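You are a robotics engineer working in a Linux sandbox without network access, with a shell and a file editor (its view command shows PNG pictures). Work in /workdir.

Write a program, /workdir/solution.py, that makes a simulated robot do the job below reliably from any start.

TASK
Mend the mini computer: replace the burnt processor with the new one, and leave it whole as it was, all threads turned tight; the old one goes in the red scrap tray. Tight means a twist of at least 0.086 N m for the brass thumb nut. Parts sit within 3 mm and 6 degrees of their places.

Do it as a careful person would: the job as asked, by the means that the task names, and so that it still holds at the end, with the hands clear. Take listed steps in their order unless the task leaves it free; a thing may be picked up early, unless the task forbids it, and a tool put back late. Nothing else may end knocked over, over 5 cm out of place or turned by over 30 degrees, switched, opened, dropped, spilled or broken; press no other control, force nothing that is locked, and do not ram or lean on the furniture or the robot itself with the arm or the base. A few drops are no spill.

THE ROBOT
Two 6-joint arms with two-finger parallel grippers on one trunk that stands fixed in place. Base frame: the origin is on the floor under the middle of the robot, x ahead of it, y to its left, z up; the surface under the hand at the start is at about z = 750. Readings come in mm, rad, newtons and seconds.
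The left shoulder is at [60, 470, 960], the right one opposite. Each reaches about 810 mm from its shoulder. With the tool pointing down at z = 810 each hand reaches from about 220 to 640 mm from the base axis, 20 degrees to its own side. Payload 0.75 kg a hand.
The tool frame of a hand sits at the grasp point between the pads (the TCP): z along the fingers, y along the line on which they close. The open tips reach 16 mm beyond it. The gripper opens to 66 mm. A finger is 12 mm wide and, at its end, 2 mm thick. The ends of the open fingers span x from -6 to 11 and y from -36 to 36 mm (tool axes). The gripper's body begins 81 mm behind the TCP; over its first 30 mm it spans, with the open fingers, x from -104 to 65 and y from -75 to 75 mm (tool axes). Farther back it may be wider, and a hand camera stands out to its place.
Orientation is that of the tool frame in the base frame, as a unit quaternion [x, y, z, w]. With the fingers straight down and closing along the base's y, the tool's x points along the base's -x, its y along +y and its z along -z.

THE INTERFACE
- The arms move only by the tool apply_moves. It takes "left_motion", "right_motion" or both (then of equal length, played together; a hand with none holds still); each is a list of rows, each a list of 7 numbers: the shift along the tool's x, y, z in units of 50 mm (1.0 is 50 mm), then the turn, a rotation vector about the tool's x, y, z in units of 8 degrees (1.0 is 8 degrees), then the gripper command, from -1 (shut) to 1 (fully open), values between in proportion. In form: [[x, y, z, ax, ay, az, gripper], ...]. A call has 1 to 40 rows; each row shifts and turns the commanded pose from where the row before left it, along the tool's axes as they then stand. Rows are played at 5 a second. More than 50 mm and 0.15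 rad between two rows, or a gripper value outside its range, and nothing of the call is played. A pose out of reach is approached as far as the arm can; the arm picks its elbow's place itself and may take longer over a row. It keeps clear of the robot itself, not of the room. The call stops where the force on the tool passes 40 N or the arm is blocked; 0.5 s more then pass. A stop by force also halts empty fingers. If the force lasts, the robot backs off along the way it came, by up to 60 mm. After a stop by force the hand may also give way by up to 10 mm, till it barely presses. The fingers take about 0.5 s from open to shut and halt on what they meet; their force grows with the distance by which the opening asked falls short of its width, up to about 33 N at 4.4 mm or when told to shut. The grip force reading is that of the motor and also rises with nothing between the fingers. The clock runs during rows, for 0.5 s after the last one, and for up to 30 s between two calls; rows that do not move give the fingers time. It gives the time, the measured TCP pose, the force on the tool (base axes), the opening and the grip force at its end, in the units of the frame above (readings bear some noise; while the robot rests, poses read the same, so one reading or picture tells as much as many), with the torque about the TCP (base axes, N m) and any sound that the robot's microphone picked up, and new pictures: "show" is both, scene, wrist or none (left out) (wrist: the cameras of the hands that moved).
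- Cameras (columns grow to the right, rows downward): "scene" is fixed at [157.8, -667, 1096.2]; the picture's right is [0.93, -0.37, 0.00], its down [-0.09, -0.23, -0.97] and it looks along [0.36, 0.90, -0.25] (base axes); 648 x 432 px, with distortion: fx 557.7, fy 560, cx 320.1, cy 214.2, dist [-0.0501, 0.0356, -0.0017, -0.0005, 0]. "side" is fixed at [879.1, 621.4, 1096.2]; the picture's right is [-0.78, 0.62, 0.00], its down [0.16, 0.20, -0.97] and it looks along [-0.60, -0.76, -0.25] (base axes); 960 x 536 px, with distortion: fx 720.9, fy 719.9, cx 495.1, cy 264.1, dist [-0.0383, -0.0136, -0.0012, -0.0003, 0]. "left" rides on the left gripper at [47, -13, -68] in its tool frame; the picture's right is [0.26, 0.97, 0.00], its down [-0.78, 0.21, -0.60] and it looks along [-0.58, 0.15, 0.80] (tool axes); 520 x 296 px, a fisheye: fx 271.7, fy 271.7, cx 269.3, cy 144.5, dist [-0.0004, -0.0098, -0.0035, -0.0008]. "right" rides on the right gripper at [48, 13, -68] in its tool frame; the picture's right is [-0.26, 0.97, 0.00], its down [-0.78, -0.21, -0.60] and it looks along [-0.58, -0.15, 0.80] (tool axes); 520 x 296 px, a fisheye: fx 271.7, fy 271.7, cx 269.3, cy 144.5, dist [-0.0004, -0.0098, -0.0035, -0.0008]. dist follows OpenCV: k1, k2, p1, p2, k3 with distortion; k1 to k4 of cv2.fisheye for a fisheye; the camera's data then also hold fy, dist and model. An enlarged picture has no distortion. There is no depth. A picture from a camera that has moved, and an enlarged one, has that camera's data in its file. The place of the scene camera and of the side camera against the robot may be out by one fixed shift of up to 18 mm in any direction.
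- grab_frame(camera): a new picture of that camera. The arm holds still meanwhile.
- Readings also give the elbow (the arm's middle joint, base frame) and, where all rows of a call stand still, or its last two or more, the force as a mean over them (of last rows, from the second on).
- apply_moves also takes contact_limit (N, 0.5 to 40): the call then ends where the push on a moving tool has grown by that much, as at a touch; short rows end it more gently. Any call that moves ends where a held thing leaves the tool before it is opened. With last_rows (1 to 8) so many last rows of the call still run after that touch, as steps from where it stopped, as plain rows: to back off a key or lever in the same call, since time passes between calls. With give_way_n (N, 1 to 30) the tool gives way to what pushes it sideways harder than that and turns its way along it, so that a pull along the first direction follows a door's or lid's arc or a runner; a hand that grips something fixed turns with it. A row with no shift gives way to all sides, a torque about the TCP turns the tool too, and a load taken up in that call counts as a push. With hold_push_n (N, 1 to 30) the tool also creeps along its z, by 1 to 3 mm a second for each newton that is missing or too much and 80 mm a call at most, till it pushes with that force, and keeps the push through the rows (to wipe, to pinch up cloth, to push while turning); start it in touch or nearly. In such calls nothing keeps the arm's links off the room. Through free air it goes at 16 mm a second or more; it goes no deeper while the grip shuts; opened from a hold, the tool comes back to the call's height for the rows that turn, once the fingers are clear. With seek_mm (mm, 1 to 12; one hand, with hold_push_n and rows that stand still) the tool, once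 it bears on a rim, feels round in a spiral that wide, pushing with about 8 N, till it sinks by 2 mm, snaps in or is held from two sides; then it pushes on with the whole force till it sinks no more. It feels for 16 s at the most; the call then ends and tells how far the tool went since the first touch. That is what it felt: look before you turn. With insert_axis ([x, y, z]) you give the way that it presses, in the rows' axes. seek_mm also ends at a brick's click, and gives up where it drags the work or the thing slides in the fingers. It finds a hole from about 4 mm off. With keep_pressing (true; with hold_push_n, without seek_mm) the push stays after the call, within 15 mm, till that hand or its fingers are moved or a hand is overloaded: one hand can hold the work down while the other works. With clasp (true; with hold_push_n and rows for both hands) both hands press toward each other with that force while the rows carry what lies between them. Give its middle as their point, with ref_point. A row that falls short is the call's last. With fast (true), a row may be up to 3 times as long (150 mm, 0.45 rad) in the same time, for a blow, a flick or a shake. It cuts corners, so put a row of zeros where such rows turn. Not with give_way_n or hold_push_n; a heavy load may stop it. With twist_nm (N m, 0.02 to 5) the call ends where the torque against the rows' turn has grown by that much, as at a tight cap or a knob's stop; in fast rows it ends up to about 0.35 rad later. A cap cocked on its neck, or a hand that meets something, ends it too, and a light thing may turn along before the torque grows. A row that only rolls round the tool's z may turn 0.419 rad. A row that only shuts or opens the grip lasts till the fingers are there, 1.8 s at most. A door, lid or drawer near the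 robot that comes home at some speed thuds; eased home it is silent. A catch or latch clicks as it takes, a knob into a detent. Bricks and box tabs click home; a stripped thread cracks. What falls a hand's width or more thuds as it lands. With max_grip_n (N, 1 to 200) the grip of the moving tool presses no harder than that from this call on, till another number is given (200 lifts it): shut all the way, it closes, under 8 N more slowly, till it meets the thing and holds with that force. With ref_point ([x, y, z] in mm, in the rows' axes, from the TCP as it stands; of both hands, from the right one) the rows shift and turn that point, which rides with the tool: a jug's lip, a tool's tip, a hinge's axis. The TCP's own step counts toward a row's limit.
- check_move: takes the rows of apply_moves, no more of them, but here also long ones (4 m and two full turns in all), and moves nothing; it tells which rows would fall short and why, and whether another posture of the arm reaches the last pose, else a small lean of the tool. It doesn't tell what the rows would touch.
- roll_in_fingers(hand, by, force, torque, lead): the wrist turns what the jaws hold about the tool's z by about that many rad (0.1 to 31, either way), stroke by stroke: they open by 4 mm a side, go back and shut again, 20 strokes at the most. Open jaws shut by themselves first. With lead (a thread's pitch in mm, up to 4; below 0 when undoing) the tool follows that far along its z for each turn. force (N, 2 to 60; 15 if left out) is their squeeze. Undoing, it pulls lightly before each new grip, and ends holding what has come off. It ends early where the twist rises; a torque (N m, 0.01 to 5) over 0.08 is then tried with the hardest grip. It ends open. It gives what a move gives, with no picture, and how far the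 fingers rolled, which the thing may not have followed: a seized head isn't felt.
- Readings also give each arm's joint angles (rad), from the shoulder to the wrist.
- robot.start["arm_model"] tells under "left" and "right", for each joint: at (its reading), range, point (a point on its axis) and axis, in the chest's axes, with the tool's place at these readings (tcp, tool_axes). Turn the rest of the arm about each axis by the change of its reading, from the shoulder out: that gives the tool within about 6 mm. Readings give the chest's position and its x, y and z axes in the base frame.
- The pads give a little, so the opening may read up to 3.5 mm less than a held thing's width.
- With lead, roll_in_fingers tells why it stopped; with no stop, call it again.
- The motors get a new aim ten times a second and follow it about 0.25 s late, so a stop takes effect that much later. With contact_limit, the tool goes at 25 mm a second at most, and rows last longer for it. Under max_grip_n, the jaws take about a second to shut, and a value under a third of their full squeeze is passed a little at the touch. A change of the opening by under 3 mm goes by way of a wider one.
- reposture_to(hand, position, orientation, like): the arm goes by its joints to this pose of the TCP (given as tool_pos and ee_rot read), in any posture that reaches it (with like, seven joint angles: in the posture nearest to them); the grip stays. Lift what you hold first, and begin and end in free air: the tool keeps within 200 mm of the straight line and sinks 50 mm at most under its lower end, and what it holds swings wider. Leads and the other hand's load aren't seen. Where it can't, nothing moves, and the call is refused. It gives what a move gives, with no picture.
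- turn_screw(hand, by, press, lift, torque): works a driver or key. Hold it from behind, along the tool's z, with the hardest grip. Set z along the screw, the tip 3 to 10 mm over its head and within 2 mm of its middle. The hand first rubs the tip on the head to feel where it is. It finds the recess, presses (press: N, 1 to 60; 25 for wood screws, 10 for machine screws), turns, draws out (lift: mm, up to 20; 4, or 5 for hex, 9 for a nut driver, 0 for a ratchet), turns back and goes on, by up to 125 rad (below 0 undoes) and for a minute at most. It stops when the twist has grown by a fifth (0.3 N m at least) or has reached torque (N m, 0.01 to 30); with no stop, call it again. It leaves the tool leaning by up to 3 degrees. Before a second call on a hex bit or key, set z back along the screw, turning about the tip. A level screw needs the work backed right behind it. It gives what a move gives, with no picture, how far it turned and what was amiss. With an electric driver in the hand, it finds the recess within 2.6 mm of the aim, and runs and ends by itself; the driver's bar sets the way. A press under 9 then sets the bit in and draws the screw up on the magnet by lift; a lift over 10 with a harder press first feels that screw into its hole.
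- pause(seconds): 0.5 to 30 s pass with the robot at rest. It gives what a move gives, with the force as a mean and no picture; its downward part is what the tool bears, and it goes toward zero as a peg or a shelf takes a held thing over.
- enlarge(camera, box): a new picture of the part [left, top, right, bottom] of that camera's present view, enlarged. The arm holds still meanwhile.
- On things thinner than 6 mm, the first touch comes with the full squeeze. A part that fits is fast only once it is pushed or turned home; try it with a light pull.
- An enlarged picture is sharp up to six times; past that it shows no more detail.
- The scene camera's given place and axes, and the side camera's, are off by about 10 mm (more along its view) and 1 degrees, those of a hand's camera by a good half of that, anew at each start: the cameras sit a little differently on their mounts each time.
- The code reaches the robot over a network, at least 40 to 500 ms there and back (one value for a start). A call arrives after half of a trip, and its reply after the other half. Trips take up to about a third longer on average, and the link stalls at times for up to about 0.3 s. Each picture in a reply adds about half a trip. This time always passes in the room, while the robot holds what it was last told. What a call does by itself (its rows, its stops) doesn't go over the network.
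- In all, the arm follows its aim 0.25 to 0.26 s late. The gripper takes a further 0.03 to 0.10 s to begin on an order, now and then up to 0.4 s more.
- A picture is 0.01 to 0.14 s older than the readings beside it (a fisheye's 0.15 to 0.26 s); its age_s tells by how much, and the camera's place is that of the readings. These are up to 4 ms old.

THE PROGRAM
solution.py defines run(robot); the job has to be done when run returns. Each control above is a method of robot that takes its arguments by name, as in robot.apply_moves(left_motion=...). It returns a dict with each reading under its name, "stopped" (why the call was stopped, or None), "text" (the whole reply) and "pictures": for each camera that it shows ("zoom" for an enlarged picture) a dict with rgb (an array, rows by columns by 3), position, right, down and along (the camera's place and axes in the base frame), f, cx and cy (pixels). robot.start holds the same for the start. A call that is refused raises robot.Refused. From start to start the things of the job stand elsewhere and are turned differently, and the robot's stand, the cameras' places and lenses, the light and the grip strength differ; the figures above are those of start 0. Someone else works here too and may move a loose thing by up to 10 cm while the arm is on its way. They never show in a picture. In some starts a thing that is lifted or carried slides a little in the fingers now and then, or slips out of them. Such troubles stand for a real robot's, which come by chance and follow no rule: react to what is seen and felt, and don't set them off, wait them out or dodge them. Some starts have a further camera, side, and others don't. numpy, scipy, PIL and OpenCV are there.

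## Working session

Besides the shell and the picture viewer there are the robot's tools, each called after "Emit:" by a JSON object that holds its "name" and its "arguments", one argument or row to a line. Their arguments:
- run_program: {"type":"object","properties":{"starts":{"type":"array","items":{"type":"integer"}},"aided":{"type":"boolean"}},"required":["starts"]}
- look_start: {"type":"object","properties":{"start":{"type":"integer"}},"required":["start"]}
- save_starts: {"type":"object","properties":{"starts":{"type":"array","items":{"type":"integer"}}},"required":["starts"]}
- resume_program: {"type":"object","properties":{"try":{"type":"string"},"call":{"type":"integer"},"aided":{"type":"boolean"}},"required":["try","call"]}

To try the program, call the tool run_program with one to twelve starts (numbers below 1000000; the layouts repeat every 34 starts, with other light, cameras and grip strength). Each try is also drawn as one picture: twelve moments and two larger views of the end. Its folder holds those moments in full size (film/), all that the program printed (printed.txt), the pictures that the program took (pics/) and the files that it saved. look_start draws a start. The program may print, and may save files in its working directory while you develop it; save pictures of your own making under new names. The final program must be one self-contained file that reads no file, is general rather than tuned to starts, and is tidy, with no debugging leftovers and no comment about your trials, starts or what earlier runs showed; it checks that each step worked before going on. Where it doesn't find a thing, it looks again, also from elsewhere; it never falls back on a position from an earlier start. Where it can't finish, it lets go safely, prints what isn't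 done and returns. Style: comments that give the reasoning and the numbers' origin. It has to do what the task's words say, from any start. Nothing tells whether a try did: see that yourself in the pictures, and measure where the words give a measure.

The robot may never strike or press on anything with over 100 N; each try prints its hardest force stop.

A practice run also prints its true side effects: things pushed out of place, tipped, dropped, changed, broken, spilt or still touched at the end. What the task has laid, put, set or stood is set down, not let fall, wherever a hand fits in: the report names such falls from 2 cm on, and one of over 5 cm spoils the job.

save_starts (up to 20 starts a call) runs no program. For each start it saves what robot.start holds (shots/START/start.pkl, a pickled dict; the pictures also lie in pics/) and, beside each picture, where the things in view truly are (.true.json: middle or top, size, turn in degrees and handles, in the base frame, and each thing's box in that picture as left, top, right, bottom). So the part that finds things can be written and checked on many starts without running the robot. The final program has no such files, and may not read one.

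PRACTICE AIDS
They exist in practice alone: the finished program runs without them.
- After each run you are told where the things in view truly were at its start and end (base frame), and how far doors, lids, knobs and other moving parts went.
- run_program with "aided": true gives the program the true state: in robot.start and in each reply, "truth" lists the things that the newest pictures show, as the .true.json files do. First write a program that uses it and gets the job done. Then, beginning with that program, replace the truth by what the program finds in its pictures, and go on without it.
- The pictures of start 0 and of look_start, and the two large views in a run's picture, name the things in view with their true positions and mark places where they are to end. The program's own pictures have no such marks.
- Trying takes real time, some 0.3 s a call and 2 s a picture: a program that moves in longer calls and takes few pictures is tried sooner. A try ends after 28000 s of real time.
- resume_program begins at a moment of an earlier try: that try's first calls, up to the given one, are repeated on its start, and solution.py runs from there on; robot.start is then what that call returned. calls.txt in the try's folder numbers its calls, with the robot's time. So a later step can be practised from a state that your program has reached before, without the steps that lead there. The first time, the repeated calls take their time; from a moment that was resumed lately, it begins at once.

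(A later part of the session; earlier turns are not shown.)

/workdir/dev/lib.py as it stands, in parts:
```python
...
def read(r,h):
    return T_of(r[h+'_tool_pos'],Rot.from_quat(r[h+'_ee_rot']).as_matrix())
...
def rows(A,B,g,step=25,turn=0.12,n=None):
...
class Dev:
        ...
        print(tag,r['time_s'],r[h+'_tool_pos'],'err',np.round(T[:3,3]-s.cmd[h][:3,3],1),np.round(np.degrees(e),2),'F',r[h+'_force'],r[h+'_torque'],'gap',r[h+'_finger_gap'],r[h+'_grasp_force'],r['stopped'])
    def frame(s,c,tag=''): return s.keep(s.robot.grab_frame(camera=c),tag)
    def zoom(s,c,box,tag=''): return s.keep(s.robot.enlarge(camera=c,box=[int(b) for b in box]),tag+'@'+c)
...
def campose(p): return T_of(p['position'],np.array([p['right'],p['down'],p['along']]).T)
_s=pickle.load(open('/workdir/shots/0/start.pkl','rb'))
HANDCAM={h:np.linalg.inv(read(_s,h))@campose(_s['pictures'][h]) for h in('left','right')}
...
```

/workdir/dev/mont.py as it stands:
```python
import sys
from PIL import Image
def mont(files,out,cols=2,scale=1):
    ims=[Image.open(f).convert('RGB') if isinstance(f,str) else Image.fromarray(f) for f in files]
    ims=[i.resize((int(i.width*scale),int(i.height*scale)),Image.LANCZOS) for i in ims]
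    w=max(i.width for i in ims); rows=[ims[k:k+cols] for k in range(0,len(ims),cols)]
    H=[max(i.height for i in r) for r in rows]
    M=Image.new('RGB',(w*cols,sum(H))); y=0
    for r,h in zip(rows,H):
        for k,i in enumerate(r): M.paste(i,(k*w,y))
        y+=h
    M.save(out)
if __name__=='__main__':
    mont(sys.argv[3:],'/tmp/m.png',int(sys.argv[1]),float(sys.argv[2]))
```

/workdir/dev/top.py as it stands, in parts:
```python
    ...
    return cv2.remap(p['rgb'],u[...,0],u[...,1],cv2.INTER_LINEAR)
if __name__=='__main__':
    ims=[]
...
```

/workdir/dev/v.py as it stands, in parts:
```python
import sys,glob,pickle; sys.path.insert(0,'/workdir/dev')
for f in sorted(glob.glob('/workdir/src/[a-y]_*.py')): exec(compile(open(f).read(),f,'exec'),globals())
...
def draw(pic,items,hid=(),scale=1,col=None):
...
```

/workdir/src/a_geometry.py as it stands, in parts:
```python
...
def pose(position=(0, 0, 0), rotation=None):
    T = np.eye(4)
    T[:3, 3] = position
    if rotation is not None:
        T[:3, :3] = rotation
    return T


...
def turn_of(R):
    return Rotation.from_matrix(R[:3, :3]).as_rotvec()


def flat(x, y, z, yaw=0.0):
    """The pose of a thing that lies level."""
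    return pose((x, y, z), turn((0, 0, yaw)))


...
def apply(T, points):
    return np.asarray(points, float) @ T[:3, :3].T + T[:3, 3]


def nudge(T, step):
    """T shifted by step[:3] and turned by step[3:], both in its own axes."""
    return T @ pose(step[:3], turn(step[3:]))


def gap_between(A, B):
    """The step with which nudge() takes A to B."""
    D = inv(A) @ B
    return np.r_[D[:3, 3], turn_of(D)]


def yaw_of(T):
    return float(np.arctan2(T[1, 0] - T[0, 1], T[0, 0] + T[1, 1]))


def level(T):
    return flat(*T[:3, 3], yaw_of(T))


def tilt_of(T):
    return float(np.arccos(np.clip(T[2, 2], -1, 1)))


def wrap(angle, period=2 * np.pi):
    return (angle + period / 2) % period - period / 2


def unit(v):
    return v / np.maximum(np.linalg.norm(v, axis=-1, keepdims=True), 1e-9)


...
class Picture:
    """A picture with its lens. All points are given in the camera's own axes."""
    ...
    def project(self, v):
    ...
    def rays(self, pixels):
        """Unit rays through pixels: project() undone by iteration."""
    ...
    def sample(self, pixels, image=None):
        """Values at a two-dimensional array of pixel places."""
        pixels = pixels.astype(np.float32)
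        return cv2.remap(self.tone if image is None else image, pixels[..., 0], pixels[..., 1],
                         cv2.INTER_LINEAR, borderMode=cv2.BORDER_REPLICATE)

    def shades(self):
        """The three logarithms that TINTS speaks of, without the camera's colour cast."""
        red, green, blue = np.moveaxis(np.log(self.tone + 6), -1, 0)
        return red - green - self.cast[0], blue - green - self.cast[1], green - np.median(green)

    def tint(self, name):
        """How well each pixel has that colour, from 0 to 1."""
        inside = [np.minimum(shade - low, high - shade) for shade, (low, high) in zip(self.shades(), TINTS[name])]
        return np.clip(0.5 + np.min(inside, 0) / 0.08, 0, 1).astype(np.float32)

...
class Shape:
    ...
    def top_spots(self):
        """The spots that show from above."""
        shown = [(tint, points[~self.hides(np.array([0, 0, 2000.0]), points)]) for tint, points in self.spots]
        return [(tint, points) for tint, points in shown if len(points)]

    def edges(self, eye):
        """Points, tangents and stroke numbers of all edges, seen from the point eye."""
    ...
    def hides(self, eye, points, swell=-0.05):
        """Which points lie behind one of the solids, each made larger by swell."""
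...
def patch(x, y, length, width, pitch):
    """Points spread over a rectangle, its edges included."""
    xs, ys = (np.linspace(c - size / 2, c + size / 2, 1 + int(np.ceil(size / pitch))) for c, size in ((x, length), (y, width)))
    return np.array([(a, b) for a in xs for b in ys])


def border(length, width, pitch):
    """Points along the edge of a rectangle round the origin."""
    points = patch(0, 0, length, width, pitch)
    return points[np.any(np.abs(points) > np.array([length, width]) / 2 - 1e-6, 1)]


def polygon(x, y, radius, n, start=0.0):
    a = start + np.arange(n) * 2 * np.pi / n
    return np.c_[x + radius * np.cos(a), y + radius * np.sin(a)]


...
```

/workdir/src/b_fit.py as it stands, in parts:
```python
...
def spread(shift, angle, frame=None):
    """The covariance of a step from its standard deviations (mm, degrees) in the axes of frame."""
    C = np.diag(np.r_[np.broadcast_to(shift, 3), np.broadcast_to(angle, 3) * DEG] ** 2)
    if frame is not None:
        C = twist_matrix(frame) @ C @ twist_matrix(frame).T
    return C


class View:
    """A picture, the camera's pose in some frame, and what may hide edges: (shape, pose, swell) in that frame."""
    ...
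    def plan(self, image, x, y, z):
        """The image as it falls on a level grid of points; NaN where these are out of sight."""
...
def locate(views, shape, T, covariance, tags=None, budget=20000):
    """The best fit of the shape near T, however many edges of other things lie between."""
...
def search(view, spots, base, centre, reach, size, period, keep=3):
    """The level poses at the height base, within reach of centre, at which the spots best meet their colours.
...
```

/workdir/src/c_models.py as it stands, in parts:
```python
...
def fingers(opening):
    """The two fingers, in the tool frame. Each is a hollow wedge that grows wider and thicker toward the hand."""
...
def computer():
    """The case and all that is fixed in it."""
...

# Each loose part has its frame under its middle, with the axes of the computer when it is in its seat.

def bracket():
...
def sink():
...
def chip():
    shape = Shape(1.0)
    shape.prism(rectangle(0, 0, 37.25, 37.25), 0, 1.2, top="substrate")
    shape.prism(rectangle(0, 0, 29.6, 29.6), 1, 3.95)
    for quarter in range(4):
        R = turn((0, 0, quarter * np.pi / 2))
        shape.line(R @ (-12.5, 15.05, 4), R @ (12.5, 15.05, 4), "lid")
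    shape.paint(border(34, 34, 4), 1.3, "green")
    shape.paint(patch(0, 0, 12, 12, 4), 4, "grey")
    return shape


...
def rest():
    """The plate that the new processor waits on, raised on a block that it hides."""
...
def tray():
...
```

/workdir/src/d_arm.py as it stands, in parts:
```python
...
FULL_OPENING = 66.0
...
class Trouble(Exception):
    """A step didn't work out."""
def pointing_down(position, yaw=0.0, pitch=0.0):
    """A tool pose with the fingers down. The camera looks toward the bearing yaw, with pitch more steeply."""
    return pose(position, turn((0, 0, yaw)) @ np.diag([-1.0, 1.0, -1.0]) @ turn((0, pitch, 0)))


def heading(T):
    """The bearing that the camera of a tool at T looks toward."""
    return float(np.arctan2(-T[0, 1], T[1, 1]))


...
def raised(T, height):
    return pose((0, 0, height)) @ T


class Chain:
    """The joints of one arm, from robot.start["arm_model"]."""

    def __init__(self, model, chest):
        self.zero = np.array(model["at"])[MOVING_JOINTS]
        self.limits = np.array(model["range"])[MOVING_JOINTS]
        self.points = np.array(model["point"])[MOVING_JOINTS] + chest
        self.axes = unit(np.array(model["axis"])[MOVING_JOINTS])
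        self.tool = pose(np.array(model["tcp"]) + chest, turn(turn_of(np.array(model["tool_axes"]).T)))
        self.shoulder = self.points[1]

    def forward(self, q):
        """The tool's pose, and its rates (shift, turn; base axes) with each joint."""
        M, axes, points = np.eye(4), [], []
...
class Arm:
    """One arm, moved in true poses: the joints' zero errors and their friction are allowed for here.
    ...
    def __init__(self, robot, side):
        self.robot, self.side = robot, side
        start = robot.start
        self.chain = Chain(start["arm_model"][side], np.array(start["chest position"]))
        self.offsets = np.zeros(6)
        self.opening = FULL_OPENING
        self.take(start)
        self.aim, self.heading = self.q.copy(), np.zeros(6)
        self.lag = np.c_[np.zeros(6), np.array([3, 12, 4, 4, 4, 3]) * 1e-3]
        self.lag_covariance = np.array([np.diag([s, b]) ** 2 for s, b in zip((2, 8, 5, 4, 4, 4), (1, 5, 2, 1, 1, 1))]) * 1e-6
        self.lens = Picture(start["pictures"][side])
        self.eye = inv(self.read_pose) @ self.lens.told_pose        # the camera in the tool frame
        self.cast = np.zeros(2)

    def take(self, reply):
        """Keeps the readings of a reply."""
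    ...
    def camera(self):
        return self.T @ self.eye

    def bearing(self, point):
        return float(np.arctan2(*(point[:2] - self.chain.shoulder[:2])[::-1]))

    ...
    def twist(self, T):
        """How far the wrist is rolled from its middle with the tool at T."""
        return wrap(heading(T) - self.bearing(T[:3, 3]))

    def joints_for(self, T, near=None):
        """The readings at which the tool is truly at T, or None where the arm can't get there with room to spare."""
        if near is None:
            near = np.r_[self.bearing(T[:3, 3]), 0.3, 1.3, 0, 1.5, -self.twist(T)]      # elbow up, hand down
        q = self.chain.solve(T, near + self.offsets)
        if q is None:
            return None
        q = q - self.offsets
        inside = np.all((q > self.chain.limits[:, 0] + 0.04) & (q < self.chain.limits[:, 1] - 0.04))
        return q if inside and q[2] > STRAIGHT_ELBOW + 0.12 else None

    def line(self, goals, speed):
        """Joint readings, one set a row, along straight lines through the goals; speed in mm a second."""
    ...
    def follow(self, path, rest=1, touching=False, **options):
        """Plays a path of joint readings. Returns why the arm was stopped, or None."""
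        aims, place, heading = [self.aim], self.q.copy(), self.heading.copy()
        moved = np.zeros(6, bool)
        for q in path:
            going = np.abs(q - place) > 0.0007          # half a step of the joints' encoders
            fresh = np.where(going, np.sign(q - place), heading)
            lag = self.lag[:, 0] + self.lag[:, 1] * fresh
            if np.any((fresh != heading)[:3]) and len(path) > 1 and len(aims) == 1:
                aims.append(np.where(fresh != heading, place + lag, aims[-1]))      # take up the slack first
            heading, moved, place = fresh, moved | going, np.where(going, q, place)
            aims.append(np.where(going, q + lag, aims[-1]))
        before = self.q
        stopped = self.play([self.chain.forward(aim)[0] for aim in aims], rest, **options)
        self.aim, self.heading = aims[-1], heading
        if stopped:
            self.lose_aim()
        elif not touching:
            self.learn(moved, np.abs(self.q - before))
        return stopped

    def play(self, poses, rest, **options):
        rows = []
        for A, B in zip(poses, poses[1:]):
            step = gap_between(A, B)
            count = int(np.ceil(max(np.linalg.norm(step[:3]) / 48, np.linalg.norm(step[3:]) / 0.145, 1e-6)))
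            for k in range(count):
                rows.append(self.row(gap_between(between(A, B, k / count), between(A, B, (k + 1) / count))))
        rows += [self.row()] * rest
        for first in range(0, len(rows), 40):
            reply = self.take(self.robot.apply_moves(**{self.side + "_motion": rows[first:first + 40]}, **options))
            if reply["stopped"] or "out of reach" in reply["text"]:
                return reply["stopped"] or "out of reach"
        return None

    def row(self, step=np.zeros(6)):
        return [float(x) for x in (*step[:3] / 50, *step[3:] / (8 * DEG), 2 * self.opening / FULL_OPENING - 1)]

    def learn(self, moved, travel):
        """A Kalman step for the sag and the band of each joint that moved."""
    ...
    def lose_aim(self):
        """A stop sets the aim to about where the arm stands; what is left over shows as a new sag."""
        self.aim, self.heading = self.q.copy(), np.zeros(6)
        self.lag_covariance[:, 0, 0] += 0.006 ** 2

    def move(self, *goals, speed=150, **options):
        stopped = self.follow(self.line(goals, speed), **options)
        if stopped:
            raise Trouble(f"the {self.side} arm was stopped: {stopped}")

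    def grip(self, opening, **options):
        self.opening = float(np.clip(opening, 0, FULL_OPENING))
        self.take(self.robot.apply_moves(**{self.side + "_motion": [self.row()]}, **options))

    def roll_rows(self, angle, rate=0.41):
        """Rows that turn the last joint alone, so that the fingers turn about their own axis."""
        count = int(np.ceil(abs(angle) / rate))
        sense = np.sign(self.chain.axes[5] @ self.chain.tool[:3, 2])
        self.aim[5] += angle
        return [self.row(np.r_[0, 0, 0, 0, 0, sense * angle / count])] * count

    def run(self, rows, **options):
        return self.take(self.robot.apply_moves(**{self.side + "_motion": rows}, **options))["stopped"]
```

```bash
cd /workdir; python - <<'E'
p='src/d_arm.py'; s=open(p).read()
s=s.replace('''        self.shoulder = self.points[1]
''','''        self.shoulder = self.points[1]
        self.waist_sense = np.sign(self.axes[0, 2])
        self.roll_sense = np.sign(self.axes[5] @ self.tool[:3, 2])      # 1 if the last joint turns as a screw goes in
''')
s=s.replace('''            near = np.r_[self.bearing(T[:3, 3]), 0.3, 1.3, 0, 1.5, -self.twist(T)]      # elbow up, hand down
''','''            waist, roll = self.chain.waist_sense * self.bearing(T[:3, 3]), -self.chain.roll_sense * self.twist(T)
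            near = np.array([waist, 0.3, 1.3, 0, 1.3, roll])        # elbow up, hand down
''')
s=s[:s.index('    def move(self')]+'''    def move(self, *goals, speed=150, **options):
        self.insist(self.follow(self.line(goals, speed), **options))

    def insist(self, stopped):
        if stopped:
            raise Trouble(f"the {self.side} arm was stopped: {stopped}")

    def run(self, rows, **options):
        reply = self.take(self.robot.apply_moves(**{self.side + "_motion": rows}, show="none", **options))
        stopped = reply["stopped"] or ("out of reach" if "out of reach" in reply["text"] else None)
        if stopped:
            self.lose_aim()
        return stopped

    def grip(self, opening):
        self.opening = float(np.clip(opening, 0, FULL_OPENING))
        self.run([self.row()])

    def roll(self, angle, rate=0.41, **options):
        """Turns the last joint alone to this angle (growing as a screw goes in), at most by rate a row."""
        angle -= self.chain.roll_sense * self.aim[5]
        count = int(np.ceil(abs(angle) / rate))
        self.aim[5] += self.chain.roll_sense * angle
        return self.run([self.row(np.r_[0, 0, 0, 0, 0, angle / count]) for _ in range(count)] + [self.row()], **options)

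    @property
    def rolled(self):
        return self.chain.roll_sense * self.q[5]
'''
s=s.replace('''        before = self.q
        stopped = self.play([self.chain.forward(aim)[0] for aim in aims], rest, **options)
        self.aim, self.heading = aims[-1], heading
        if stopped:
            self.lose_aim()
        elif not touching:
            self.learn(moved, np.abs(self.q - before))
        return stopped
''','''        before, self.aim, self.heading = self.q, aims[-1], heading
        stopped = self.play([self.chain.forward(aim)[0] for aim in aims], rest, **options)
        if not stopped and not touching:
            self.learn(moved, np.abs(self.q - before))
        return stopped
''')
s=s.replace('''            reply = self.take(self.robot.apply_moves(**{self.side + "_motion": rows[first:first + 40]}, **options))
            if reply["stopped"] or "out of reach" in reply["text"]:
                return reply["stopped"] or "out of reach"
''','''            stopped = self.run(rows[first:first + 40], **options)
            if stopped:
                return stopped
''')
s=s.replace('''reply = self.take(self.robot.apply_moves(**{self.side + "_motion": rows}, show="none", **options))''','''reply = self.take(self.robot.apply_moves(**{self.side + "_motion": rows}, **options))''')
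open(p,'w').write(s)
E
rm src/g_handling.py
cat > src/e_things.py <<'E'


# ----------------------------------------------------------------------------
# The things of the job, and where they are believed to be
# ----------------------------------------------------------------------------

class Thing:
    """A thing lies on its own, or rides on a carrier: the computer or a hand."""

    def __init__(self, name, shape, size, period):
        self.name, self.shape, self.size = name, shape, np.array(size, float)
        self.period = period            # it looks the same when turned by this
        self.carrier = self.local = None

    @property
    def known(self):
        return self.local is not None and (not isinstance(self.carrier, Thing) or self.carrier.known)

    @property
    def T(self):
        return self.local if self.carrier is None else self.carrier.T @ self.local

    @property
    def middle(self):
        return apply(self.T, (0, 0, self.size[2] / 2))

    def put(self, T, carrier=None):
        self.carrier, self.local = carrier, T if carrier is None else inv(carrier.T) @ T

    def underside(self):
        points = patch(0, 0, *self.size[:2], 15)
        return np.c_[points, np.zeros(len(points))]


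class Part(Thing):
    """A part of the computer. It is gripped across its y.

    seat: its place in the computer.        grip: where the middle of the fingertips goes (x, z).
    catch: the height over the seat at which it first meets its pins or guides.
    play: how far to the side it may then be.       stops: the height down to which it slides.
    """

    def __init__(self, name, shape, size, period, seat, grip, opening, catch, play, stops=0.0):
        super().__init__(name, shape, size, period)
        self.seat, self.grip, self.opening = flat(*seat), grip, opening
        self.catch, self.play, self.stops = catch, play, stops

    @property
    def round(self):
        return self.period < 0.5

    def fits(self, gap):
        """Whether the fingers' opening tells that they hold it; their pads give by up to 3.5 mm."""
        return self.size[1] - 3.6 < gap < self.size[1] + 1.2


class Bench:
    """A map of where the bare wood of the bench has been seen."""

    PITCH = 4.0

    def __init__(self):
        self.height = 750.0
        self.x, self.y = np.meshgrid(np.arange(160, 720, self.PITCH), np.arange(-400, 800, self.PITCH), indexing="ij")
        self.wood = np.zeros(self.x.shape, np.float32)
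        self.beyond = np.zeros(self.x.shape, bool)

    def note(self, view, anew=False):
        """One view of bare wood is proof, unless things may have been moved since (anew)."""
        seen = view.plan(view.picture.tint("wood"), self.x, self.y, self.height)
        seen[np.hypot(self.x - view.camera[0, 3], self.y - view.camera[1, 3]) > 400] = np.nan
        self.wood = np.where(np.isnan(seen), self.wood, seen) if anew else np.fmax(self.wood, seen)

    def under(self, thing, margin):
        local = apply(inv(level(thing.T)), np.stack([self.x, self.y, 0 * self.x], -1))
        return np.all(np.abs(local[..., :2]) < thing.size[:2] / 2 + margin, -1)

    def find_edge(self):
        """A wooden stool may stand before the bench: all that is nearer than its straight edge is ruled out."""
        wood = ndimage.uniform_filter(self.wood, 5) > 0.5
        columns = wood.any(0)
        x, y = self.x[wood.argmax(0), 0][columns], self.y[0, columns]
        slopes = np.linspace(-0.3, 0.3, 61)
        offsets = x - slopes[:, None] * y
        votes = (np.abs(offsets[:, :, None] - offsets[:, None]) < 5).sum(2)
        slope, column = np.unravel_index(votes.argmax(), votes.shape)
        self.beyond = self.x < offsets[slope, column] + slopes[slope] * self.y

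    def room(self, obstacles):
        """A function that tells how far points are from all that isn't bare bench. Obstacles: (thing, margin)."""
        free = (ndimage.uniform_filter(self.wood, 3) > 0.5) & ~self.beyond
        for thing, margin in obstacles:
            free &= ~self.under(thing, margin)
        room = ndimage.distance_transform_edt(np.pad(free, 1)) * self.PITCH

        def room_at(points):
            cells = np.round((points[..., :2] - (self.x[0, 0], self.y[0, 0])) / self.PITCH).astype(int) + 1
            return room[tuple(np.moveaxis(np.clip(cells, 0, np.array(room.shape) - 1), -1, 0))]

        return room_at


def hand_points(opening):
    """Points on the outside of the hand, in the tool frame: the camera, the body and the fingers."""
    layers = [(patch(50, 0, 40, 70, 18), -55), (patch(-20, 0, 170, 150, 22), -81)]
    for back in (0, 12, 25, 50, 75):
        layers.append((patch(TIP_X - 0.085 * back, 0, 10 + 0.56 * back, opening + 4 + 0.9 * back, 25), TIP - back))
    return np.vstack([np.c_[points, np.full(len(points), z)] for points, z in layers])


class Scene:
    """The arms and the things, and the ways that lead over them."""

    def __init__(self, robot):
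        self.robot, self.bench = robot, Bench()
        self.left, self.right = Arm(robot, "left"), Arm(robot, "right")
        self.computer = Thing("the computer", computer(), (*CASE, PIN_TOP), np.pi)
        self.rest = Thing("the chip rest", rest(), (60, 60, REST_HEIGHT), np.pi / 2)
        self.tray = Thing("the scrap tray", tray(), TRAY, np.pi)
        self.bracket = Part("the fan bracket", bracket(), (162, 57, 14), np.pi, (0, 0, 57), (5, 6), 66, 6, 1.3)
        # A nut is gripped on the wrist's axis, and it rests on its thread until it is turned.
        self.nuts = [Part("a thumb nut", nut(), (17.5, 17.5, 11.6), 10 * DEG, (x, 0, 53), (-TIP_X + 0.5, 4.5), 28, 12.5, 1.0, 4.2)
                     for x in (-STUD_X, STUD_X)]
        # The bar is gripped off its middle, so that the camera sees both of its holes.
        self.bar = Part("the clamp bar", bar(), (108, 11.9, 6), np.pi, (0, 0, 47), (-10, 2), 26, 18.5, 1.1)
        self.sink = Part("the heat sink", sink(), (56, 56.1, 22), np.pi, (0, 0, 25), (0, 9), 66, 7, 1.8)
        self.old, self.new = (Part(f"the {which} processor", chip(), (37.4, 37.4, 4.4), np.pi / 2, (0, 0, 21), (0, 0), 48, 2.5, 1.0)
                              for which in ("burnt", "new"))
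        for part in (self.bracket, *self.nuts, self.bar, self.sink, self.old):
            part.carrier, part.local = self.computer, part.seat
        self.things = [self.computer, self.bracket, *self.nuts, self.bar, self.sink, self.old, self.new, self.rest, self.tray]

    def load(self, arm):
        return next((thing for thing in self.things if thing.carrier is arm), None)

    def standing(self, *but):
        return [thing for thing in self.things if thing.known and thing.carrier is None and thing not in but]

    def headroom(self, arm, T, floor, margin=15, gap=12):
        """How far the tool must rise from T for the hand and its load to pass gap above all within margin of them."""
        points = hand_points(arm.opening)
        load = self.load(arm)
        if load:
            points = np.vstack([points, apply(load.local, load.underside())])
        points = apply(T, points)
        blocks = [(thing.T, thing.size) for thing in self.standing(self.computer)]
        if self.computer.known:
            blocks += [(self.computer.T, (*CASE, 32)), (self.computer.T, (162, 57, PIN_TOP))]   # high only along its middle
        rise = self.bench.height + floor - points[:, 2].min()
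        for where, size in blocks:
            local = apply(inv(level(where)), points)
            over = np.all(np.abs(local[:, :2]) < np.array(size[:2]) / 2 + margin, 1)
            if over.any():
                rise = max(rise, size[2] + gap - local[over, 2].min())
        return rise

    def travel(self, arm, goal, speed=190):
        """Up, over and down to the goal, swinging round the shoulder. A load is carried low, so that it can't fall far."""
        end = arm.joints_for(goal)
        if end is None:
            raise Trouble(f"the {arm.side} arm can't reach {goal[:3, 3].round()}")
        start, distance = arm.T, np.linalg.norm(goal[:2, 3] - arm.T[:2, 3])
        count = int(max(distance / 15, np.abs(end - arm.q).max() / 0.1)) + 2
        poses = [arm.chain.forward(q + arm.offsets)[0] for q in np.linspace(arm.q, end, count)]
        for T, height in zip(poses, np.linspace(start[2, 3], goal[2, 3], count)):
            T[2, 3] = height
            T[2, 3] += max(0, self.headroom(arm, T, 22 if self.load(arm) else 40))
        heights = np.array([T[2, 3] for T in poses])
        apart = np.abs(np.arange(count) - np.arange(count)[:, None]) * max(distance / count, 5)
        for T, height in zip(poses, (heights - 0.7 * apart).max(1)):
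            T[2, 3] = height
        arm.move(*poses, goal, speed=speed)

    def withdraw(self, arm):
        """Up and to its own side, out of the other arm's way."""
        arm.opening = FULL_OPENING if self.load(arm) is None else arm.opening
        self.travel(arm, pointing_down((340, 0.9 * arm.chain.shoulder[1], self.bench.height + 270)), 260)
E
cat > src/f_looking.py <<'E'


# ----------------------------------------------------------------------------
# Looking with a hand's camera
# ----------------------------------------------------------------------------

SURE = 0.56     # share of a shape's edges found: a right fit finds 0.7 or more, a wrong one under 0.45


class Looking(Scene):
    def view(self, arm, point=None, half=148):
        """An enlarged picture round a point, or of all that shows between the fingers."""
        middle = np.array([arm.lens.width, arm.lens.height]) / 2
        pixel = middle if point is None else arm.lens.project(apply(inv(arm.camera), point))
        pixel = np.clip(pixel, half, 2 * middle - half)
        box = [int(x) for x in (*(pixel - half), *(pixel + half))]
        picture = Picture(self.robot.enlarge(camera=arm.side, box=box)["pictures"]["zoom"], arm.cast)
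        return View(picture, arm.camera, [(fingers(arm.gap), arm.T, 1.0)])

    def overview(self, arm):
        picture = Picture(self.robot.grab_frame(camera=arm.side)["pictures"][arm.side], arm.cast)
        return View(picture, arm.camera, [(fingers(arm.gap), arm.T, 1.0)])

    def behind(self, view, *but):
        """The view, with all known things but these as hiding what lies behind them."""
        others = [thing for thing in self.things if thing.known and thing not in but and thing.carrier not in but]
        return View(view.picture, view.camera, view.hiders + [(thing.shape, thing.T, 0.5) for thing in others])

    def whole(self, thing, but=()):
        """A thing's shape together with what rides on it."""
        shape = copy.deepcopy(thing.shape)
        for part in self.things:
            if part.carrier is thing:
                shape.add(part.shape, part.local, () if part in but else ("plate", "fan", "block", "substrate", "lid"))
        return shape

    def fit(self, view, thing, T, shift, angle, but=()):
        """Fits a thing to a view near T; shift (mm) and angle (degrees) tell how near."""
        fit = locate([self.behind(view, thing)], self.whole(thing, but), T, spread(shift, angle))
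        fit.good = fit.score > SURE and fit.count >= 40
        return fit

    def spot(self, view, thing, but=()):
        """Fits a thing near its last pose, and keeps the result if it is good. What it rests on tells how it can lie."""
        if thing.carrier is None:
            guesses = [(level(thing.T), (3, 3, 1.5), (0.6, 0.6, 2)), (thing.T, (7, 7, 4), (3, 3, 6))]
        elif thing.carrier is self.computer:
            guesses = [(self.computer.T @ level(thing.local), (1, 1, 1.2), (1, 1, 1.5)), (thing.T, 3.5, 6)]
        else:
            # Flat pads leave a thing free only to slide and to turn between them.
            up = unit(thing.local[:3, 2] * (1, 0, 1))
            across = np.array([0, np.copysign(1, thing.local[1, 1]), 0])
            T = thing.carrier.T @ pose(thing.local[:3, 3] * (1, 0, 1), np.c_[np.cross(across, up), across, up])
            guesses = [(T, (2.5, 0.4, 2.5), (0.7, 5, 0.5)), (T, (6, 1, 6), (3, 14, 2))]
        for guess in guesses:
            fit = self.fit(view, thing, *guess, but)
            if fit.good:
                thing.put(fit.T, thing.carrier)
                return True
        return False

    def see(self, arm, *things):
        """Looks at things close to the hand, and tells whether all of them were where they were expected."""
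        view = self.view(arm)
        return all([self.spot(view, thing, things) for thing in things])

    def marked_corner(self, view, part):
        """Which corner of a processor (0 to 3) bears the yellow triangle, or None if that doesn't show clearly."""
        yellow = []
        for quarter in range(4):
            points = apply(part.T @ flat(0, 0, 4.4, quarter * np.pi / 2), np.c_[MARK, np.zeros(len(MARK))])
            pixels = view.picture.project(apply(inv(view.camera), points))
            yellow.append(-np.median(view.picture.sample(pixels[None], view.picture.shades()[1] - view.picture.shades()[2] / 2)))
        second, first = np.sort(yellow)[-2:]
        return int(np.argmax(yellow)) if first - second > 0.15 else None

    def viewpoint(self, arm, point, distance, swing=0.0, pitch=0.0):
        """A tool pose whose camera has the point that far away, just above the fingertips in its picture."""
        way = distance * unit(np.array([10, 0, TIP]) - arm.eye[:3, 3])
        for lean in pitch - np.arange(0, 70, 5) * DEG:      # the farther the point, the more the hand leans out
            T = pointing_down(point, arm.bearing(point) + swing, lean) @ pose(-arm.eye[:3, 3] - way)
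            T = raised(T, max(0, self.headroom(arm, T, 45, gap=20)))
            if arm.distance(T[:3, 3]) > 240 and arm.joints_for(raised(T, 15)) is not None:
                return T
        raise Trouble(f"the {arm.side} hand can't get a view of {np.round(point)}")

    def gaze(self, arm, *aim):
        self.travel(arm, self.viewpoint(arm, *aim), 260)

    def learn_eye(self, arm):
        """The camera sits differently on its mount each time: the fingers, whose shape is known, tell how."""
        for opening in (50, 40, 58):
            arm.grip(opening)
            x = int(arm.lens.project(apply(inv(arm.eye), (TIP_X, 0, TIP)))[0])
            zoom = self.robot.enlarge(camera=arm.side, box=[x - 150, 10, x + 150, arm.lens.height])
            view = View(Picture(zoom["pictures"]["zoom"]), arm.eye)
            fit = locate([view], fingers(opening), np.eye(4), spread((6, 6, 11), 0.6, arm.eye))
            if fit.score > SURE:
                arm.eye = inv(fit.T) @ arm.eye
                break
            arm.move(pose((0, 0.1 * arm.chain.shoulder[1], 0)) @ arm.T)     # against another background
        else:
            raise Trouble(f"the {arm.side} camera doesn't show the fingers")
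        # The fingers are a colourless grey, so their shade in the first picture is the camera's colour cast.
        pixels = patch(arm.lens.width / 2, arm.lens.height / 2, arm.lens.width - 9, arm.lens.height - 9, 6)
        grey = fingers(FULL_OPENING).hides(arm.eye[:3, 3], apply(arm.eye, 200 * arm.lens.rays(pixels)), -2)
        arm.cast = np.array([np.median(arm.lens.sample(pixels[None, grey], shade)) for shade in arm.lens.shades()[:2]])
        arm.opening = FULL_OPENING

    def calibrate(self, arm, doubt, anchored=False):
        """Finds the joints' zero errors (doubt: their size in degrees) from five views of the level computer.

        With anchored, the computer keeps the place that the other arm has found, so both arms agree on it.
        """
        start, first, sights = arm.offsets, level(self.computer.T), []
        hold = np.array([3, 3, 1, DEG] if anchored else [100, 100, 2, 1])

        def errors(x):
            misses = [gap_between(arm.chain.forward(q + x[:6])[0], nudge(first, np.r_[x[6:9], 0, 0, x[9]]) @ inv(seen))
                      / np.repeat([1, 0.25 * DEG], 3) for q, seen in sights]       # what one view is good for
            return np.concatenate([(x[:6] - start) / (doubt * DEG), x[6:] / hold, *misses])

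        for distance, swing, pitch in ((290, 0, 0), (230, 50, 10), (230, -55, -12), (180, 0, -15), (170, -10, 12), (210, 25, 0), (210, -25, 0)):
            self.gaze(arm, self.computer.middle, distance, swing * DEG, pitch * DEG)
            off = doubt / 1.3 if not sights else 1 if len(sights) == 1 else 0.6
            fit = self.fit(self.view(arm, self.computer.middle), self.computer, self.computer.T, off * np.array([7, 7, 4]), off * np.array([1.3, 1.3, 2]))
            if not fit.good:
                self.find(arm, self.computer)
                first, sights = level(self.computer.T), []
                continue
            sights.append((arm.q, inv(arm.T) @ fit.T))
            x = least_squares(errors, np.r_[arm.offsets, np.zeros(4)], x_scale="jac").x
            arm.offsets = x[:6]
            self.computer.put(nudge(first, np.r_[x[6:9], 0, 0, x[9]]))
            if len(sights) == 5:
                break
        if len(sights) < 4 or errors(x)[10:].std() > 1.2:
            raise Trouble(f"the {arm.side} hand's views of the computer don't agree")
        self.bench.height = self.computer.T[2, 3]

    def hunt(self, arm, view, thing, centre, reach, doubt=1.0):
        """Seeks a thing in a view by its colours, and makes sure of it by its edges."""
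        base = self.bench.height + (REST_HEIGHT / 2 if thing is self.new else 0)
        spots = self.whole(thing).top_spots()
        if thing is not self.new:
            around = border(*thing.size[:2] + 22, 10)
            spots.append(("wood", np.c_[around, np.zeros(len(around))]))
        for T, _ in search(self.behind(view, thing), spots, base, centre, reach, thing.size[0], thing.period):
            if thing.known:
                T = T @ flat(0, 0, 0, thing.period * round(wrap(yaw_of(thing.T) - yaw_of(T)) / thing.period))
            middle = apply(T, (0, 0, thing.size[2] / 2))
            half = np.clip(0.9 * arm.lens.f[0] * thing.size[0] / np.linalg.norm(middle - view.camera[:3, 3]), 40, 148)
            close = self.view(arm, middle, half)
            # The computer's outline is the same either way round, but not what is fitted inside it.
            turns = (0, np.pi) if thing is self.computer else (0,)
            fits = [self.fit(close, thing, T @ flat(0, 0, 0, yaw), doubt * np.array([4, 4, 5]), (doubt, doubt, 5)) for yaw in turns]
            fit = max(fits, key=lambda fit: fit.score)
            if fit.good:
                thing.put(fit.T)
                return True
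        return False

    def find(self, arm, thing, doubt=1.0):
        """Looks for a thing on the bench: round its last place, then all over the arm's side."""
        small = thing.size[1] < 58
        places = [(x, np.sign(arm.chain.shoulder[1]) * y) for y in (70, 250, -60, 430) for x in (420, 330, 510)]
        if thing.known:
            places = [thing.T[:2, 3] + step for step in [(0, 0), *polygon(0, 0, 95, 6)]] + places
        for place in places:
            try:
                self.gaze(arm, np.r_[place, self.bench.height], 260 if small else 370, 0, 10 * DEG)
            except Trouble:
                continue
            if self.hunt(arm, self.view(arm) if small else self.overview(arm), thing, place, 170 if small else 280, doubt):
                return
        raise Trouble(f"{thing.name} is nowhere to be seen")

    def survey(self, arm):
        """Finds the chip rest and the tray, and maps the bare bench."""
        x, y = self.computer.T[:2, 3]
        views = []
        for place in ((x - 90, y - 90), (x + 40, y - 60), (x + 40, y + 190), (x - 90, y + 170), (330, 480), (460, 480)):
            self.gaze(arm, np.r_[place, self.bench.height], 380, 0, 20 * DEG)
            views.append(self.overview(arm))
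            for thing in (self.rest, self.tray):
                if not thing.known:
                    self.hunt(arm, views[-1], thing, place, 260)
        if not self.rest.known:
            self.find(arm, self.rest)
        self.new.put(raised(level(self.rest.T), REST_HEIGHT))
        for view in views:
            self.bench.note(view)
        for thing in self.standing():
            self.bench.wood[self.bench.under(thing, 14)] = 1        # with the strip that it hides or shades
        self.bench.find_edge()
E
cat > dev/x.py <<'E'
"""dev harness: logging wrappers round the real program"""
from v import *
import v as _v, os, json, time, functools, traceback
LOG=open('log.txt','a') if os.path.basename(os.path.dirname(os.getcwd()))=='runs' else sys.stdout
depth=[0]
def log(*a): print(' '*depth[0]+' '.join(str(x) for x in a),file=LOG,flush=True)
class Rec:
    def __init__(s,robot): s.robot=robot; s.start=robot.start; s.n=0; s.t=0; s.Refused=robot.Refused; s.truth=robot.start.get('truth'); s.pics=0
    def __getattr__(s,name):
        f=getattr(s.robot,name)
        def call(**k):
            r=f(**k); s.n+=1; s.t=r.get('time_s',s.t); s.pics+=name in('enlarge','grab_frame')
            if r.get('truth'): s.truth=r['truth']
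            extra=[l[:200] for l in r['text'].split('\n') if not l.startswith(('time_s','left_','right_','stops so far','chest','left joints','right joints'))]
            if extra and name not in('enlarge','grab_frame'): log('##',s.n,name,{a:b for a,b in k.items() if 'motion' not in a},extra)
            return r
        return call
def tr(robot,*names): return [(t['name'][:9],t['centre'],t['yaw'],t['tilt']) for t in robot.truth or [] if 'yaw' in t and 'centre' in t and any(n in t['name'] for n in names)]
def brief(a):
    if isinstance(a,Thing): return a.name[4:] if a.name[0]=='t' else 'nut%d'%(a.seat[0,3]>0)
    if isinstance(a,Arm): return a.side[0].upper()
    if isinstance(a,np.ndarray) and a.shape==(4,4): return '%s@%.0f'%(a[:3,3].round(1),(yaw_of(a) if a[2,2]>0 else heading(a))/DEG)
    if isinstance(a,(View,Fit)): return type(a).__name__
    if isinstance(a,float): return '%.2f'%a
    if isinstance(a,(tuple,list)): return '('+','.join(brief(x) for x in a)+')'
    if callable(a): return getattr(a,'__name__','f')
    return str(a)
def six(g): return '%s %s'%(g[:3].round(1),(g[3:]/DEG).round(1))
def wrapm(cls,name,make):
    for c in cls.__mro__:
        if name in c.__dict__: setattr(c,name,functools.wraps(c.__dict__[name])(make(c.__dict__[name]))); return
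def traced(f):
    def g(s,*a,**k):
        log('>',s.robot.n,'t%.0f'%s.robot.t,f.__name__,*map(brief,a),*['%s=%s'%(x,brief(y)) for x,y in k.items()]); depth[0]+=1
        try: r=f(s,*a,**k)
        except Trouble as e: log('TROUBLE',e); raise
        finally: depth[0]-=1
        if r is not None: log('<',f.__name__,brief(r))
        return r
    return g
PEND=[None]; SAVE=dict(views=True,pickles=True)
def flush():
    if PEND[0]:
        n,v,items=PEND[0]; PEND[0]=None
        im=draw(v.picture,[(sh,inv(v.camera)@T) for sh,T in items],[(a,inv(v.camera)@b) for a,b,_ in v.hiders])
        cv2.putText(im,str(n),(3,15),0,.5,(0,255,255)); cv2.imwrite('%03d_v.jpg'%n,im[...,::-1],[cv2.IMWRITE_JPEG_QUALITY,88])
def state_of(J): 
    c=copy.copy(J); c.robot=None; return c
def dump(J,f,extra):
    r=J.robot; J.robot=J.left.robot=J.right.robot=None
    keep=[(a,a.reply,a.lens.maps) for a in(J.left,J.right)]
    for a,_,_ in keep: a.reply={k:x for k,x in a.reply.items() if k not in('pictures','truth','arm_model')}; a.lens.maps={}
    try: pickle.dump((r.n,J,extra),open(f,'wb'))
    finally:
        J.robot=J.left.robot=J.right.robot=r
        for a,x,m in keep: a.reply=x
def viewing(f):
    def g(s,arm,*a,**k):
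        flush(); v=f(s,arm,*a,**k); PEND[0]=(s.robot.n,v,[]); s.robot.seen=v
        if SAVE['pickles']:
            p=v.picture; pickle.dump(dict(jpg=cv2.imencode('.png',p.rgb)[1],lens={k:getattr(p,k) for k in('f','centre','model','dist','cast')},camera=v.camera,tool=arm.T,gap=arm.gap,side=arm.side,q=arm.q,
              things=[(t.local,s.things.index(t.carrier) if isinstance(t.carrier,Thing) else t.carrier and t.carrier.side) for t in s.things],truth=s.robot.truth,bench=s.bench.height),open('%03d_v.pkl'%s.robot.n,'wb'))
        return v
    return g
def fitting(f):
    def g(s,view,thing,T,shift,angle,but=()):
        t=time.process_time(); r=f(s,view,thing,T,shift,angle,but); more=''
        if isinstance(thing.carrier,Arm): more='hand '+six(gap_between(inv(pointing_down((0,0,0))),inv(thing.carrier.T)@r.T))
        if isinstance(thing,Part) and s.computer.known and np.linalg.norm((inv(s.computer.T@thing.seat)@r.T)[:3,3])<40:
            D=inv(s.computer.T@thing.seat)@r.T; more+=' SEAT %s tilt %.1f yaw %.1f'%(D[:3,3].round(1),tilt_of(D)/DEG,0 if thing.round else yaw_of(D)/DEG)
        if thing is s.computer: more='at '+brief(r.T)
        log(s.robot.n,'fit',brief(thing),'%.2f/%d'%(r.score,r.count),'' if r.good else 'BAD',six(gap_between(T,r.T)),more,'%.1fs'%(time.process_time()-t))
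        if PEND[0] and PEND[0][1].picture is view.picture: PEND[0][2].append((s.whole(thing,but),r.T))
        return r
    return g
def moving(f):
    def g(a,*goals,**k):
        try: return f(a,*goals,**k)
        finally:
            r=a.reply; e=a.T[:3,3]-goals[-1][:3,3]
            log(a.robot.n,'move',brief(goals[-1]),'err',e.round(1),(turn_of(a.T[:3,:3]@goals[-1][:3,:3].T)/DEG).round(1),'F',r[a.side+'_force'],*(['gap',a.gap] if a.opening==0 else []))
    return g
def gripping(f):
    def g(a,o):
        z=a.T[:3,3]; f(a,o); log(a.robot.n,'grip',o,'->',a.gap,'moved',(a.T[:3,3]-z).round(1))
    return g
def rolling(f):
    def g(a,*x,**k):
        r=f(a,*x,**k); log(a.robot.n,'roll',*map(brief,x),k,'-> %.3f'%a.rolled,a.reply[a.side+'_torque'],'gap',a.gap); return r
    return g
def calibrating(f):
    def g(s,arm,*a,**k):
        try: return f(s,arm,*a,**k)
        finally: log('offsets',arm.offsets/DEG,brief(s.computer.T))
    return g
def searching(f):
    def g(*a,**k):
        t=time.process_time(); r=f(*a,**k); log('search',[(brief(T),round(x,2)) for T,x in r],'%.1fs'%(time.process_time()-t)); return r
    return g
def locating(f):
    def g(views,shape,*a,**k):
        r=f(views,shape,*a,**k)
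        if 'finger' in shape.tags: log('fingers %.2f'%r.score,six(gap_between(np.eye(4),r.T)))
        return r
    return g
def keeping(f):
    def g(s,*a,**k):
        dump(s,'job_%03d.pkl'%s.robot.n,None); return f(s,*a,**k)
    return g
def instrument():
    top=_v.__dict__.get('Repair',Looking)
    wrapm(top,'view',viewing); wrapm(top,'overview',viewing); wrapm(top,'fit',fitting); wrapm(top,'calibrate',calibrating)
    wrapm(Arm,'move',moving); wrapm(Arm,'grip',gripping); wrapm(Arm,'roll',rolling)
    _v.search=searching(_v.search); _v.locate=locating(_v.locate)
    for n in 'learn_eye calibrate hunt find survey withdraw take set_down let_go insert unscrew tighten slide scrap recover attempt parking work_place hand_over marked_corner press_home'.split(): wrapm(top,n,traced)
    wrapm(top,'attempt',keeping)
def job(robot,f):
    robot.n,s,_=pickle.load(open(f,'rb')); s.robot=s.left.robot=s.right.robot=robot
    for a in(s.left,s.right): a.take(robot.start)
    return s
def reload(f,J=None):
    """a saved view, with the beliefs at its time"""
    d=pickle.load(open(f,'rb')); L=d['lens']
    p=Picture(dict(rgb=cv2.imdecode(d['jpg'],1),f=L['f'][0],fy=L['f'][1],cx=L['centre'][0],cy=L['centre'][1],model=L['model'],dist=L['dist'],right=[1,0,0],down=[0,1,0],along=[0,0,1],position=[0,0,0]),L['cast'])
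    class Rb: start=pickle.load(open('/workdir/shots/0/start.pkl','rb')); n=0; t=0
    J=J or _v.__dict__.get('Repair',Looking)(Rb); J.bench.height=d['bench']
    class A(Arm):
        def __init__(s): s.side=d['side']
        T=d['tool']
    hand=A()
    for t,(local,c) in zip(J.things,d['things']): t.local=local; t.carrier=J.things[c] if isinstance(c,int) else c and hand
    return J,View(p,d['camera'],[(fingers(d['gap']),d['tool'],1.0)]),d
def bench_map(J,scale=2):
    b=J.bench; im=np.repeat((b.wood*200).astype(np.uint8)[...,None],3,2); im[b.beyond,2]=255
    for t in J.standing(): im[b.under(t,0),:2]=(255,0)
    return cv2.resize(im[::-1,::-1],None,fx=scale,fy=scale,interpolation=cv2.INTER_NEAREST)
E
cat > solution.py <<'E'
import sys; sys.path.insert(0,'/workdir/dev')
from x import *
def run(robot):
    instrument(); robot=Rec(robot); J=Looking(robot); L=J.left; t0=time.time()
    try:
        J.learn_eye(J.right); J.withdraw(J.right); J.learn_eye(L)
        J.find(L,J.computer,3); J.calibrate(L,3); J.survey(L)
        dump(J,'job_%03d.pkl'%robot.n,None); cv2.imwrite('map.png',bench_map(J)[...,::-1])
        print([(brief(t),brief(t.T)) for t in J.standing()])
    except Exception: print(traceback.format_exc())
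    flush(); print('sim',robot.t,'pics',robot.pics,'real',time.time()-t0,time.strftime('%X'))
E
python -c "
import sys; sys.path.insert(0,'dev')
from x import *; instrument()"
```

```text
(no output)
```

Emit:
{"name": "run_program", "arguments": {
  "starts": [3,19,31]
}}

```text
start 3: the program ran to its end; ended at 52 s after 38 calls; force stops 0; side effects: none; picture: runs/023_start3/film.png
truly, at the start (base frame, mm): opened mini computer middle [452.0, 75.0, 787.0], turned -149.0 degrees; new processor middle [406.0, 260.0, 764.0], turned -79.0 degrees; finned heat sink middle [452.0, 75.0, 786.0], turned -149.0 degrees; blue clamp bar middle [452.0, 75.0, 800.0], turned -149.0 degrees; brass thumb nut middle [492.0, 99.0, 809.0], turned -149.0 degrees; brass thumb nut middle [413.0, 51.0, 809.0], turned -149.0 degrees; fan bracket middle [452.0, 75.0, 814.0], turned -149.0 degrees; red scrap tray top [465.0, -160.0, 754.0], turned -90.0 degrees; red scrap tray middle [465.0, -160.0, 761.0], turned -90.0 degrees; kitchen scale tare button middle [634.0, -190.0, 769.0], slid to -0.0 (shut 0.0, open 2.0); chip rest middle [406.0, 260.0, 756.0], turned -79.0 degrees; tools drawer middle [494.0, 10.0, 587.0], slid to 0.0 (shut 0.0, open 380.0); kitchen scale middle [720.0, -135.0, 759.0], turned -90.0 degrees
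truly, at the end (base frame, mm): opened mini computer middle [452.0, 75.0, 787.0], turned -149.0 degrees; new processor middle [406.0, 260.0, 764.0], turned -79.0 degrees; finned heat sink middle [452.0, 75.0, 786.0], turned -149.0 degrees; blue clamp bar middle [452.0, 75.0, 800.0], turned -149.0 degrees; brass thumb nut middle [492.0, 99.0, 809.0], turned -149.0 degrees; brass thumb nut middle [413.0, 51.0, 809.0], turned -149.0 degrees; fan bracket middle [452.0, 75.0, 814.0], turned -149.0 degrees; red scrap tray top [465.0, -160.0, 754.0], turned -90.0 degrees; chip rest middle [406.0, 260.0, 756.0], turned -79.0 degrees; laptop bottom cover middle [660.0, 443.0, 752.0], turned -95.0 degrees; red scrap tray middle [465.0, -160.0, 761.0], turned -90.0 degrees; bit holder cover middle [809.0, 523.0, 794.0], turned -90.0 degrees
truly, parts that move: kitchen scale tare button slides from 0 (shut) to 2 (open) mm: -0 at the start, -0 to -0 on the way, -0 at the end; tools drawer slides from 0 (shut) to 380 (open) mm: 0 at the start, 0 to 0 on the way, 0 at the end
[('computer', '[456.7  77.4 747.8]@-148'), ('new processor', '[409.1 262.8 762.1]@12'), ('chip rest', '[409.1 262.8 750.1]@12'), ('scrap tray', '[ 476.8 -160.9  730. ]@-1')]
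sim 51.4 pics 23 real 100.3648202419281 05:26:17

start 19: the program ran to its end; ended at 12 s after 10 calls; force stops 0; side effects: none; picture: runs/023_start19/film.png
truly, at the start (base frame, mm): opened mini computer middle [505.0, -80.0, 787.0], turned -58.0 degrees; new processor middle [492.0, 168.0, 764.0], turned -55.0 degrees; finned heat sink middle [505.0, -80.0, 786.0], turned -58.0 degrees; blue clamp bar middle [505.0, -80.0, 800.0], turned -58.0 degrees; brass thumb nut middle [480.0, -41.0, 809.0], turned -58.0 degrees; brass thumb nut middle [530.0, -119.0, 809.0], turned -58.0 degrees; fan bracket middle [505.0, -80.0, 814.0], turned -58.0 degrees; red scrap tray top [515.0, -260.0, 754.0], turned -90.0 degrees; chip rest middle [492.0, 168.0, 756.0], turned -55.0 degrees; red scrap tray middle [515.0, -260.0, 761.0], turned -90.0 degrees; kitchen scale tare button middle [684.0, -290.0, 769.0], slid to -0.0 (shut 0.0, open 2.0); microfibre cloth middle [713.0, 38.0, 753.0]
truly, at the end (base frame, mm): opened mini computer middle [505.0, -80.0, 787.0], turned -58.0 degrees; new processor middle [492.0, 168.0, 764.0], turned -55.0 degrees; finned heat sink middle [505.0, -80.0, 786.0], turned -58.0 degrees; blue clamp bar middle [505.0, -80.0, 800.0], turned -58.0 degrees; brass thumb nut middle [480.0, -41.0, 809.0], turned -58.0 degrees; brass thumb nut middle [530.0, -119.0, 809.0], turned -58.0 degrees; fan bracket middle [505.0, -80.0, 814.0], turned -58.0 degrees; red scrap tray top [515.0, -260.0, 754.0], turned -90.0 degrees; chip rest middle [492.0, 168.0, 756.0], turned -55.0 degrees; red scrap tray middle [515.0, -260.0, 761.0], turned -90.0 degrees; microfibre cloth middle [713.0, 38.0, 753.0]; tools drawer middle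 [544.0, -90.0, 587.0], slid to 0.0 (shut 0.0, open 380.0); kitchen scale tare button middle [684.0, -290.0, 769.0], slid to -0.0 (shut 0.0, open 2.0)
truly, parts that move: kitchen scale tare button slides from 0 (shut) to 2 (open) mm: -0 at the start, -0 to -0 on the way, -0 at the end; tools drawer slides from 0 (shut) to 380 (open) mm: 0 at the start, 0 to 0 on the way, 0 at the end
Traceback (most recent call last):
  File "solution.py", line 7, in run
    J.find(L,J.computer,3); J.calibrate(L,3); J.survey(L)
                            ~~~~~~~~~~~^^^^^
  File "/workdir/dev/x.py", line 35, in g
    try: r=f(s,*a,**k)
           ~^^^^^^^^^^
  File "/workdir/dev/x.py", line 93, in g
    try: return f(s,arm,*a,**k)
                ~^^^^^^^^^^^^^^
  File "/workdir/src/f_looking.py", line 124, in calibrate
    self.gaze(arm, self.computer.middle, distance, swing * DEG, pitch * DEG)
    ~~~~~~~~~^^^^^^^^^^^^^^^^^^^^^^^^^^^^^^^^^^^^^^^^^^^^^^^^^^^^^^^^^^^^^^^
  File "/workdir/src/f_looking.py", line 88, in gaze
    self.travel(arm, self.viewpoint(arm, *aim), 260)
    ~~~~~~~~~~~^^^^^^^^^^^^^^^^^^^^^^^^^^^^^^^^^^^^^
  File "/workdir/src/e_things.py", line 172, in travel
    arm.move(*poses, goal, speed=speed)
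    ~~~~~~~~^^^^^^^^^^^^^^^^^^^^^^^^^^^
  File "/workdir/dev/x.py", line 78, in g
    try: return f(a,*goals,**k)
                ~^^^^^^^^^^^^^^
  File "/workdir/src/d_arm.py", line 202, in move
    self.insist(self.follow(self.line(goals, speed), **options))
                            ~~~~~~~~~^^^^^^^^^^^^^^
  File "/workdir/src/d_arm.py", line 146, in line
    raise Trouble(f"the {self.side} arm can't reach {T[:3, 3].round()}")
v.Trouble: the left arm can't reach [412. -38. 943.]

sim 12.0 pics 5 real 24.29292583465576 05:25:01

start 31: the program ran to its end; ended at 46 s after 35 calls; force stops 0; side effects: none; picture: runs/023_start31/film.png
truly, at the start (base frame, mm): opened mini computer middle [410.0, 211.0, 787.0], turned -91.0 degrees; new processor middle [569.0, 204.0, 764.0], turned -106.0 degrees; finned heat sink middle [410.0, 211.0, 786.0], turned -91.0 degrees; blue clamp bar middle [410.0, 211.0, 800.0], turned -91.0 degrees; fan bracket middle [410.0, 211.0, 814.0], turned -91.0 degrees; red scrap tray top [433.0, 13.0, 754.0], turned 40.0 degrees; red scrap tray middle [433.0, 13.0, 761.0], turned 40.0 degrees; chip rest middle [569.0, 204.0, 756.0], turned -106.0 degrees
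truly, at the end (base frame, mm): opened mini computer middle [410.0, 211.0, 787.0], turned -91.0 degrees; new processor middle [569.0, 204.0, 764.0], turned -106.0 degrees; finned heat sink middle [410.0, 211.0, 786.0], turned -91.0 degrees; blue clamp bar middle [410.0, 211.0, 800.0], turned -91.0 degrees; fan bracket middle [410.0, 211.0, 814.0], turned -91.0 degrees; red scrap tray top [433.0, 13.0, 754.0], turned 40.0 degrees; laptop bottom cover middle [710.0, 493.0, 752.0], turned -95.0 degrees; chip rest middle [569.0, 204.0, 756.0], turned -106.0 degrees
truly, parts that move: tools drawer slides from 0 (shut) to 380 (open) mm: 0 at the start, 0 to 0 on the way, 0 at the end; cables drawer slides from 0 (shut) to 380 (open) mm: 0 at the start, 0 to 0 on the way, 0 at the end
[('computer', '[421.8 214.4 751.4]@-90'), ('new processor', '[577.3 208.7 764.6]@74'), ('chip rest', '[577.3 208.7 752.6]@74'), ('scrap tray', '[447.3  13.5 739. ]@40')]
sim 45.5 pics 20 real 87.19340205192566 05:26:03
```

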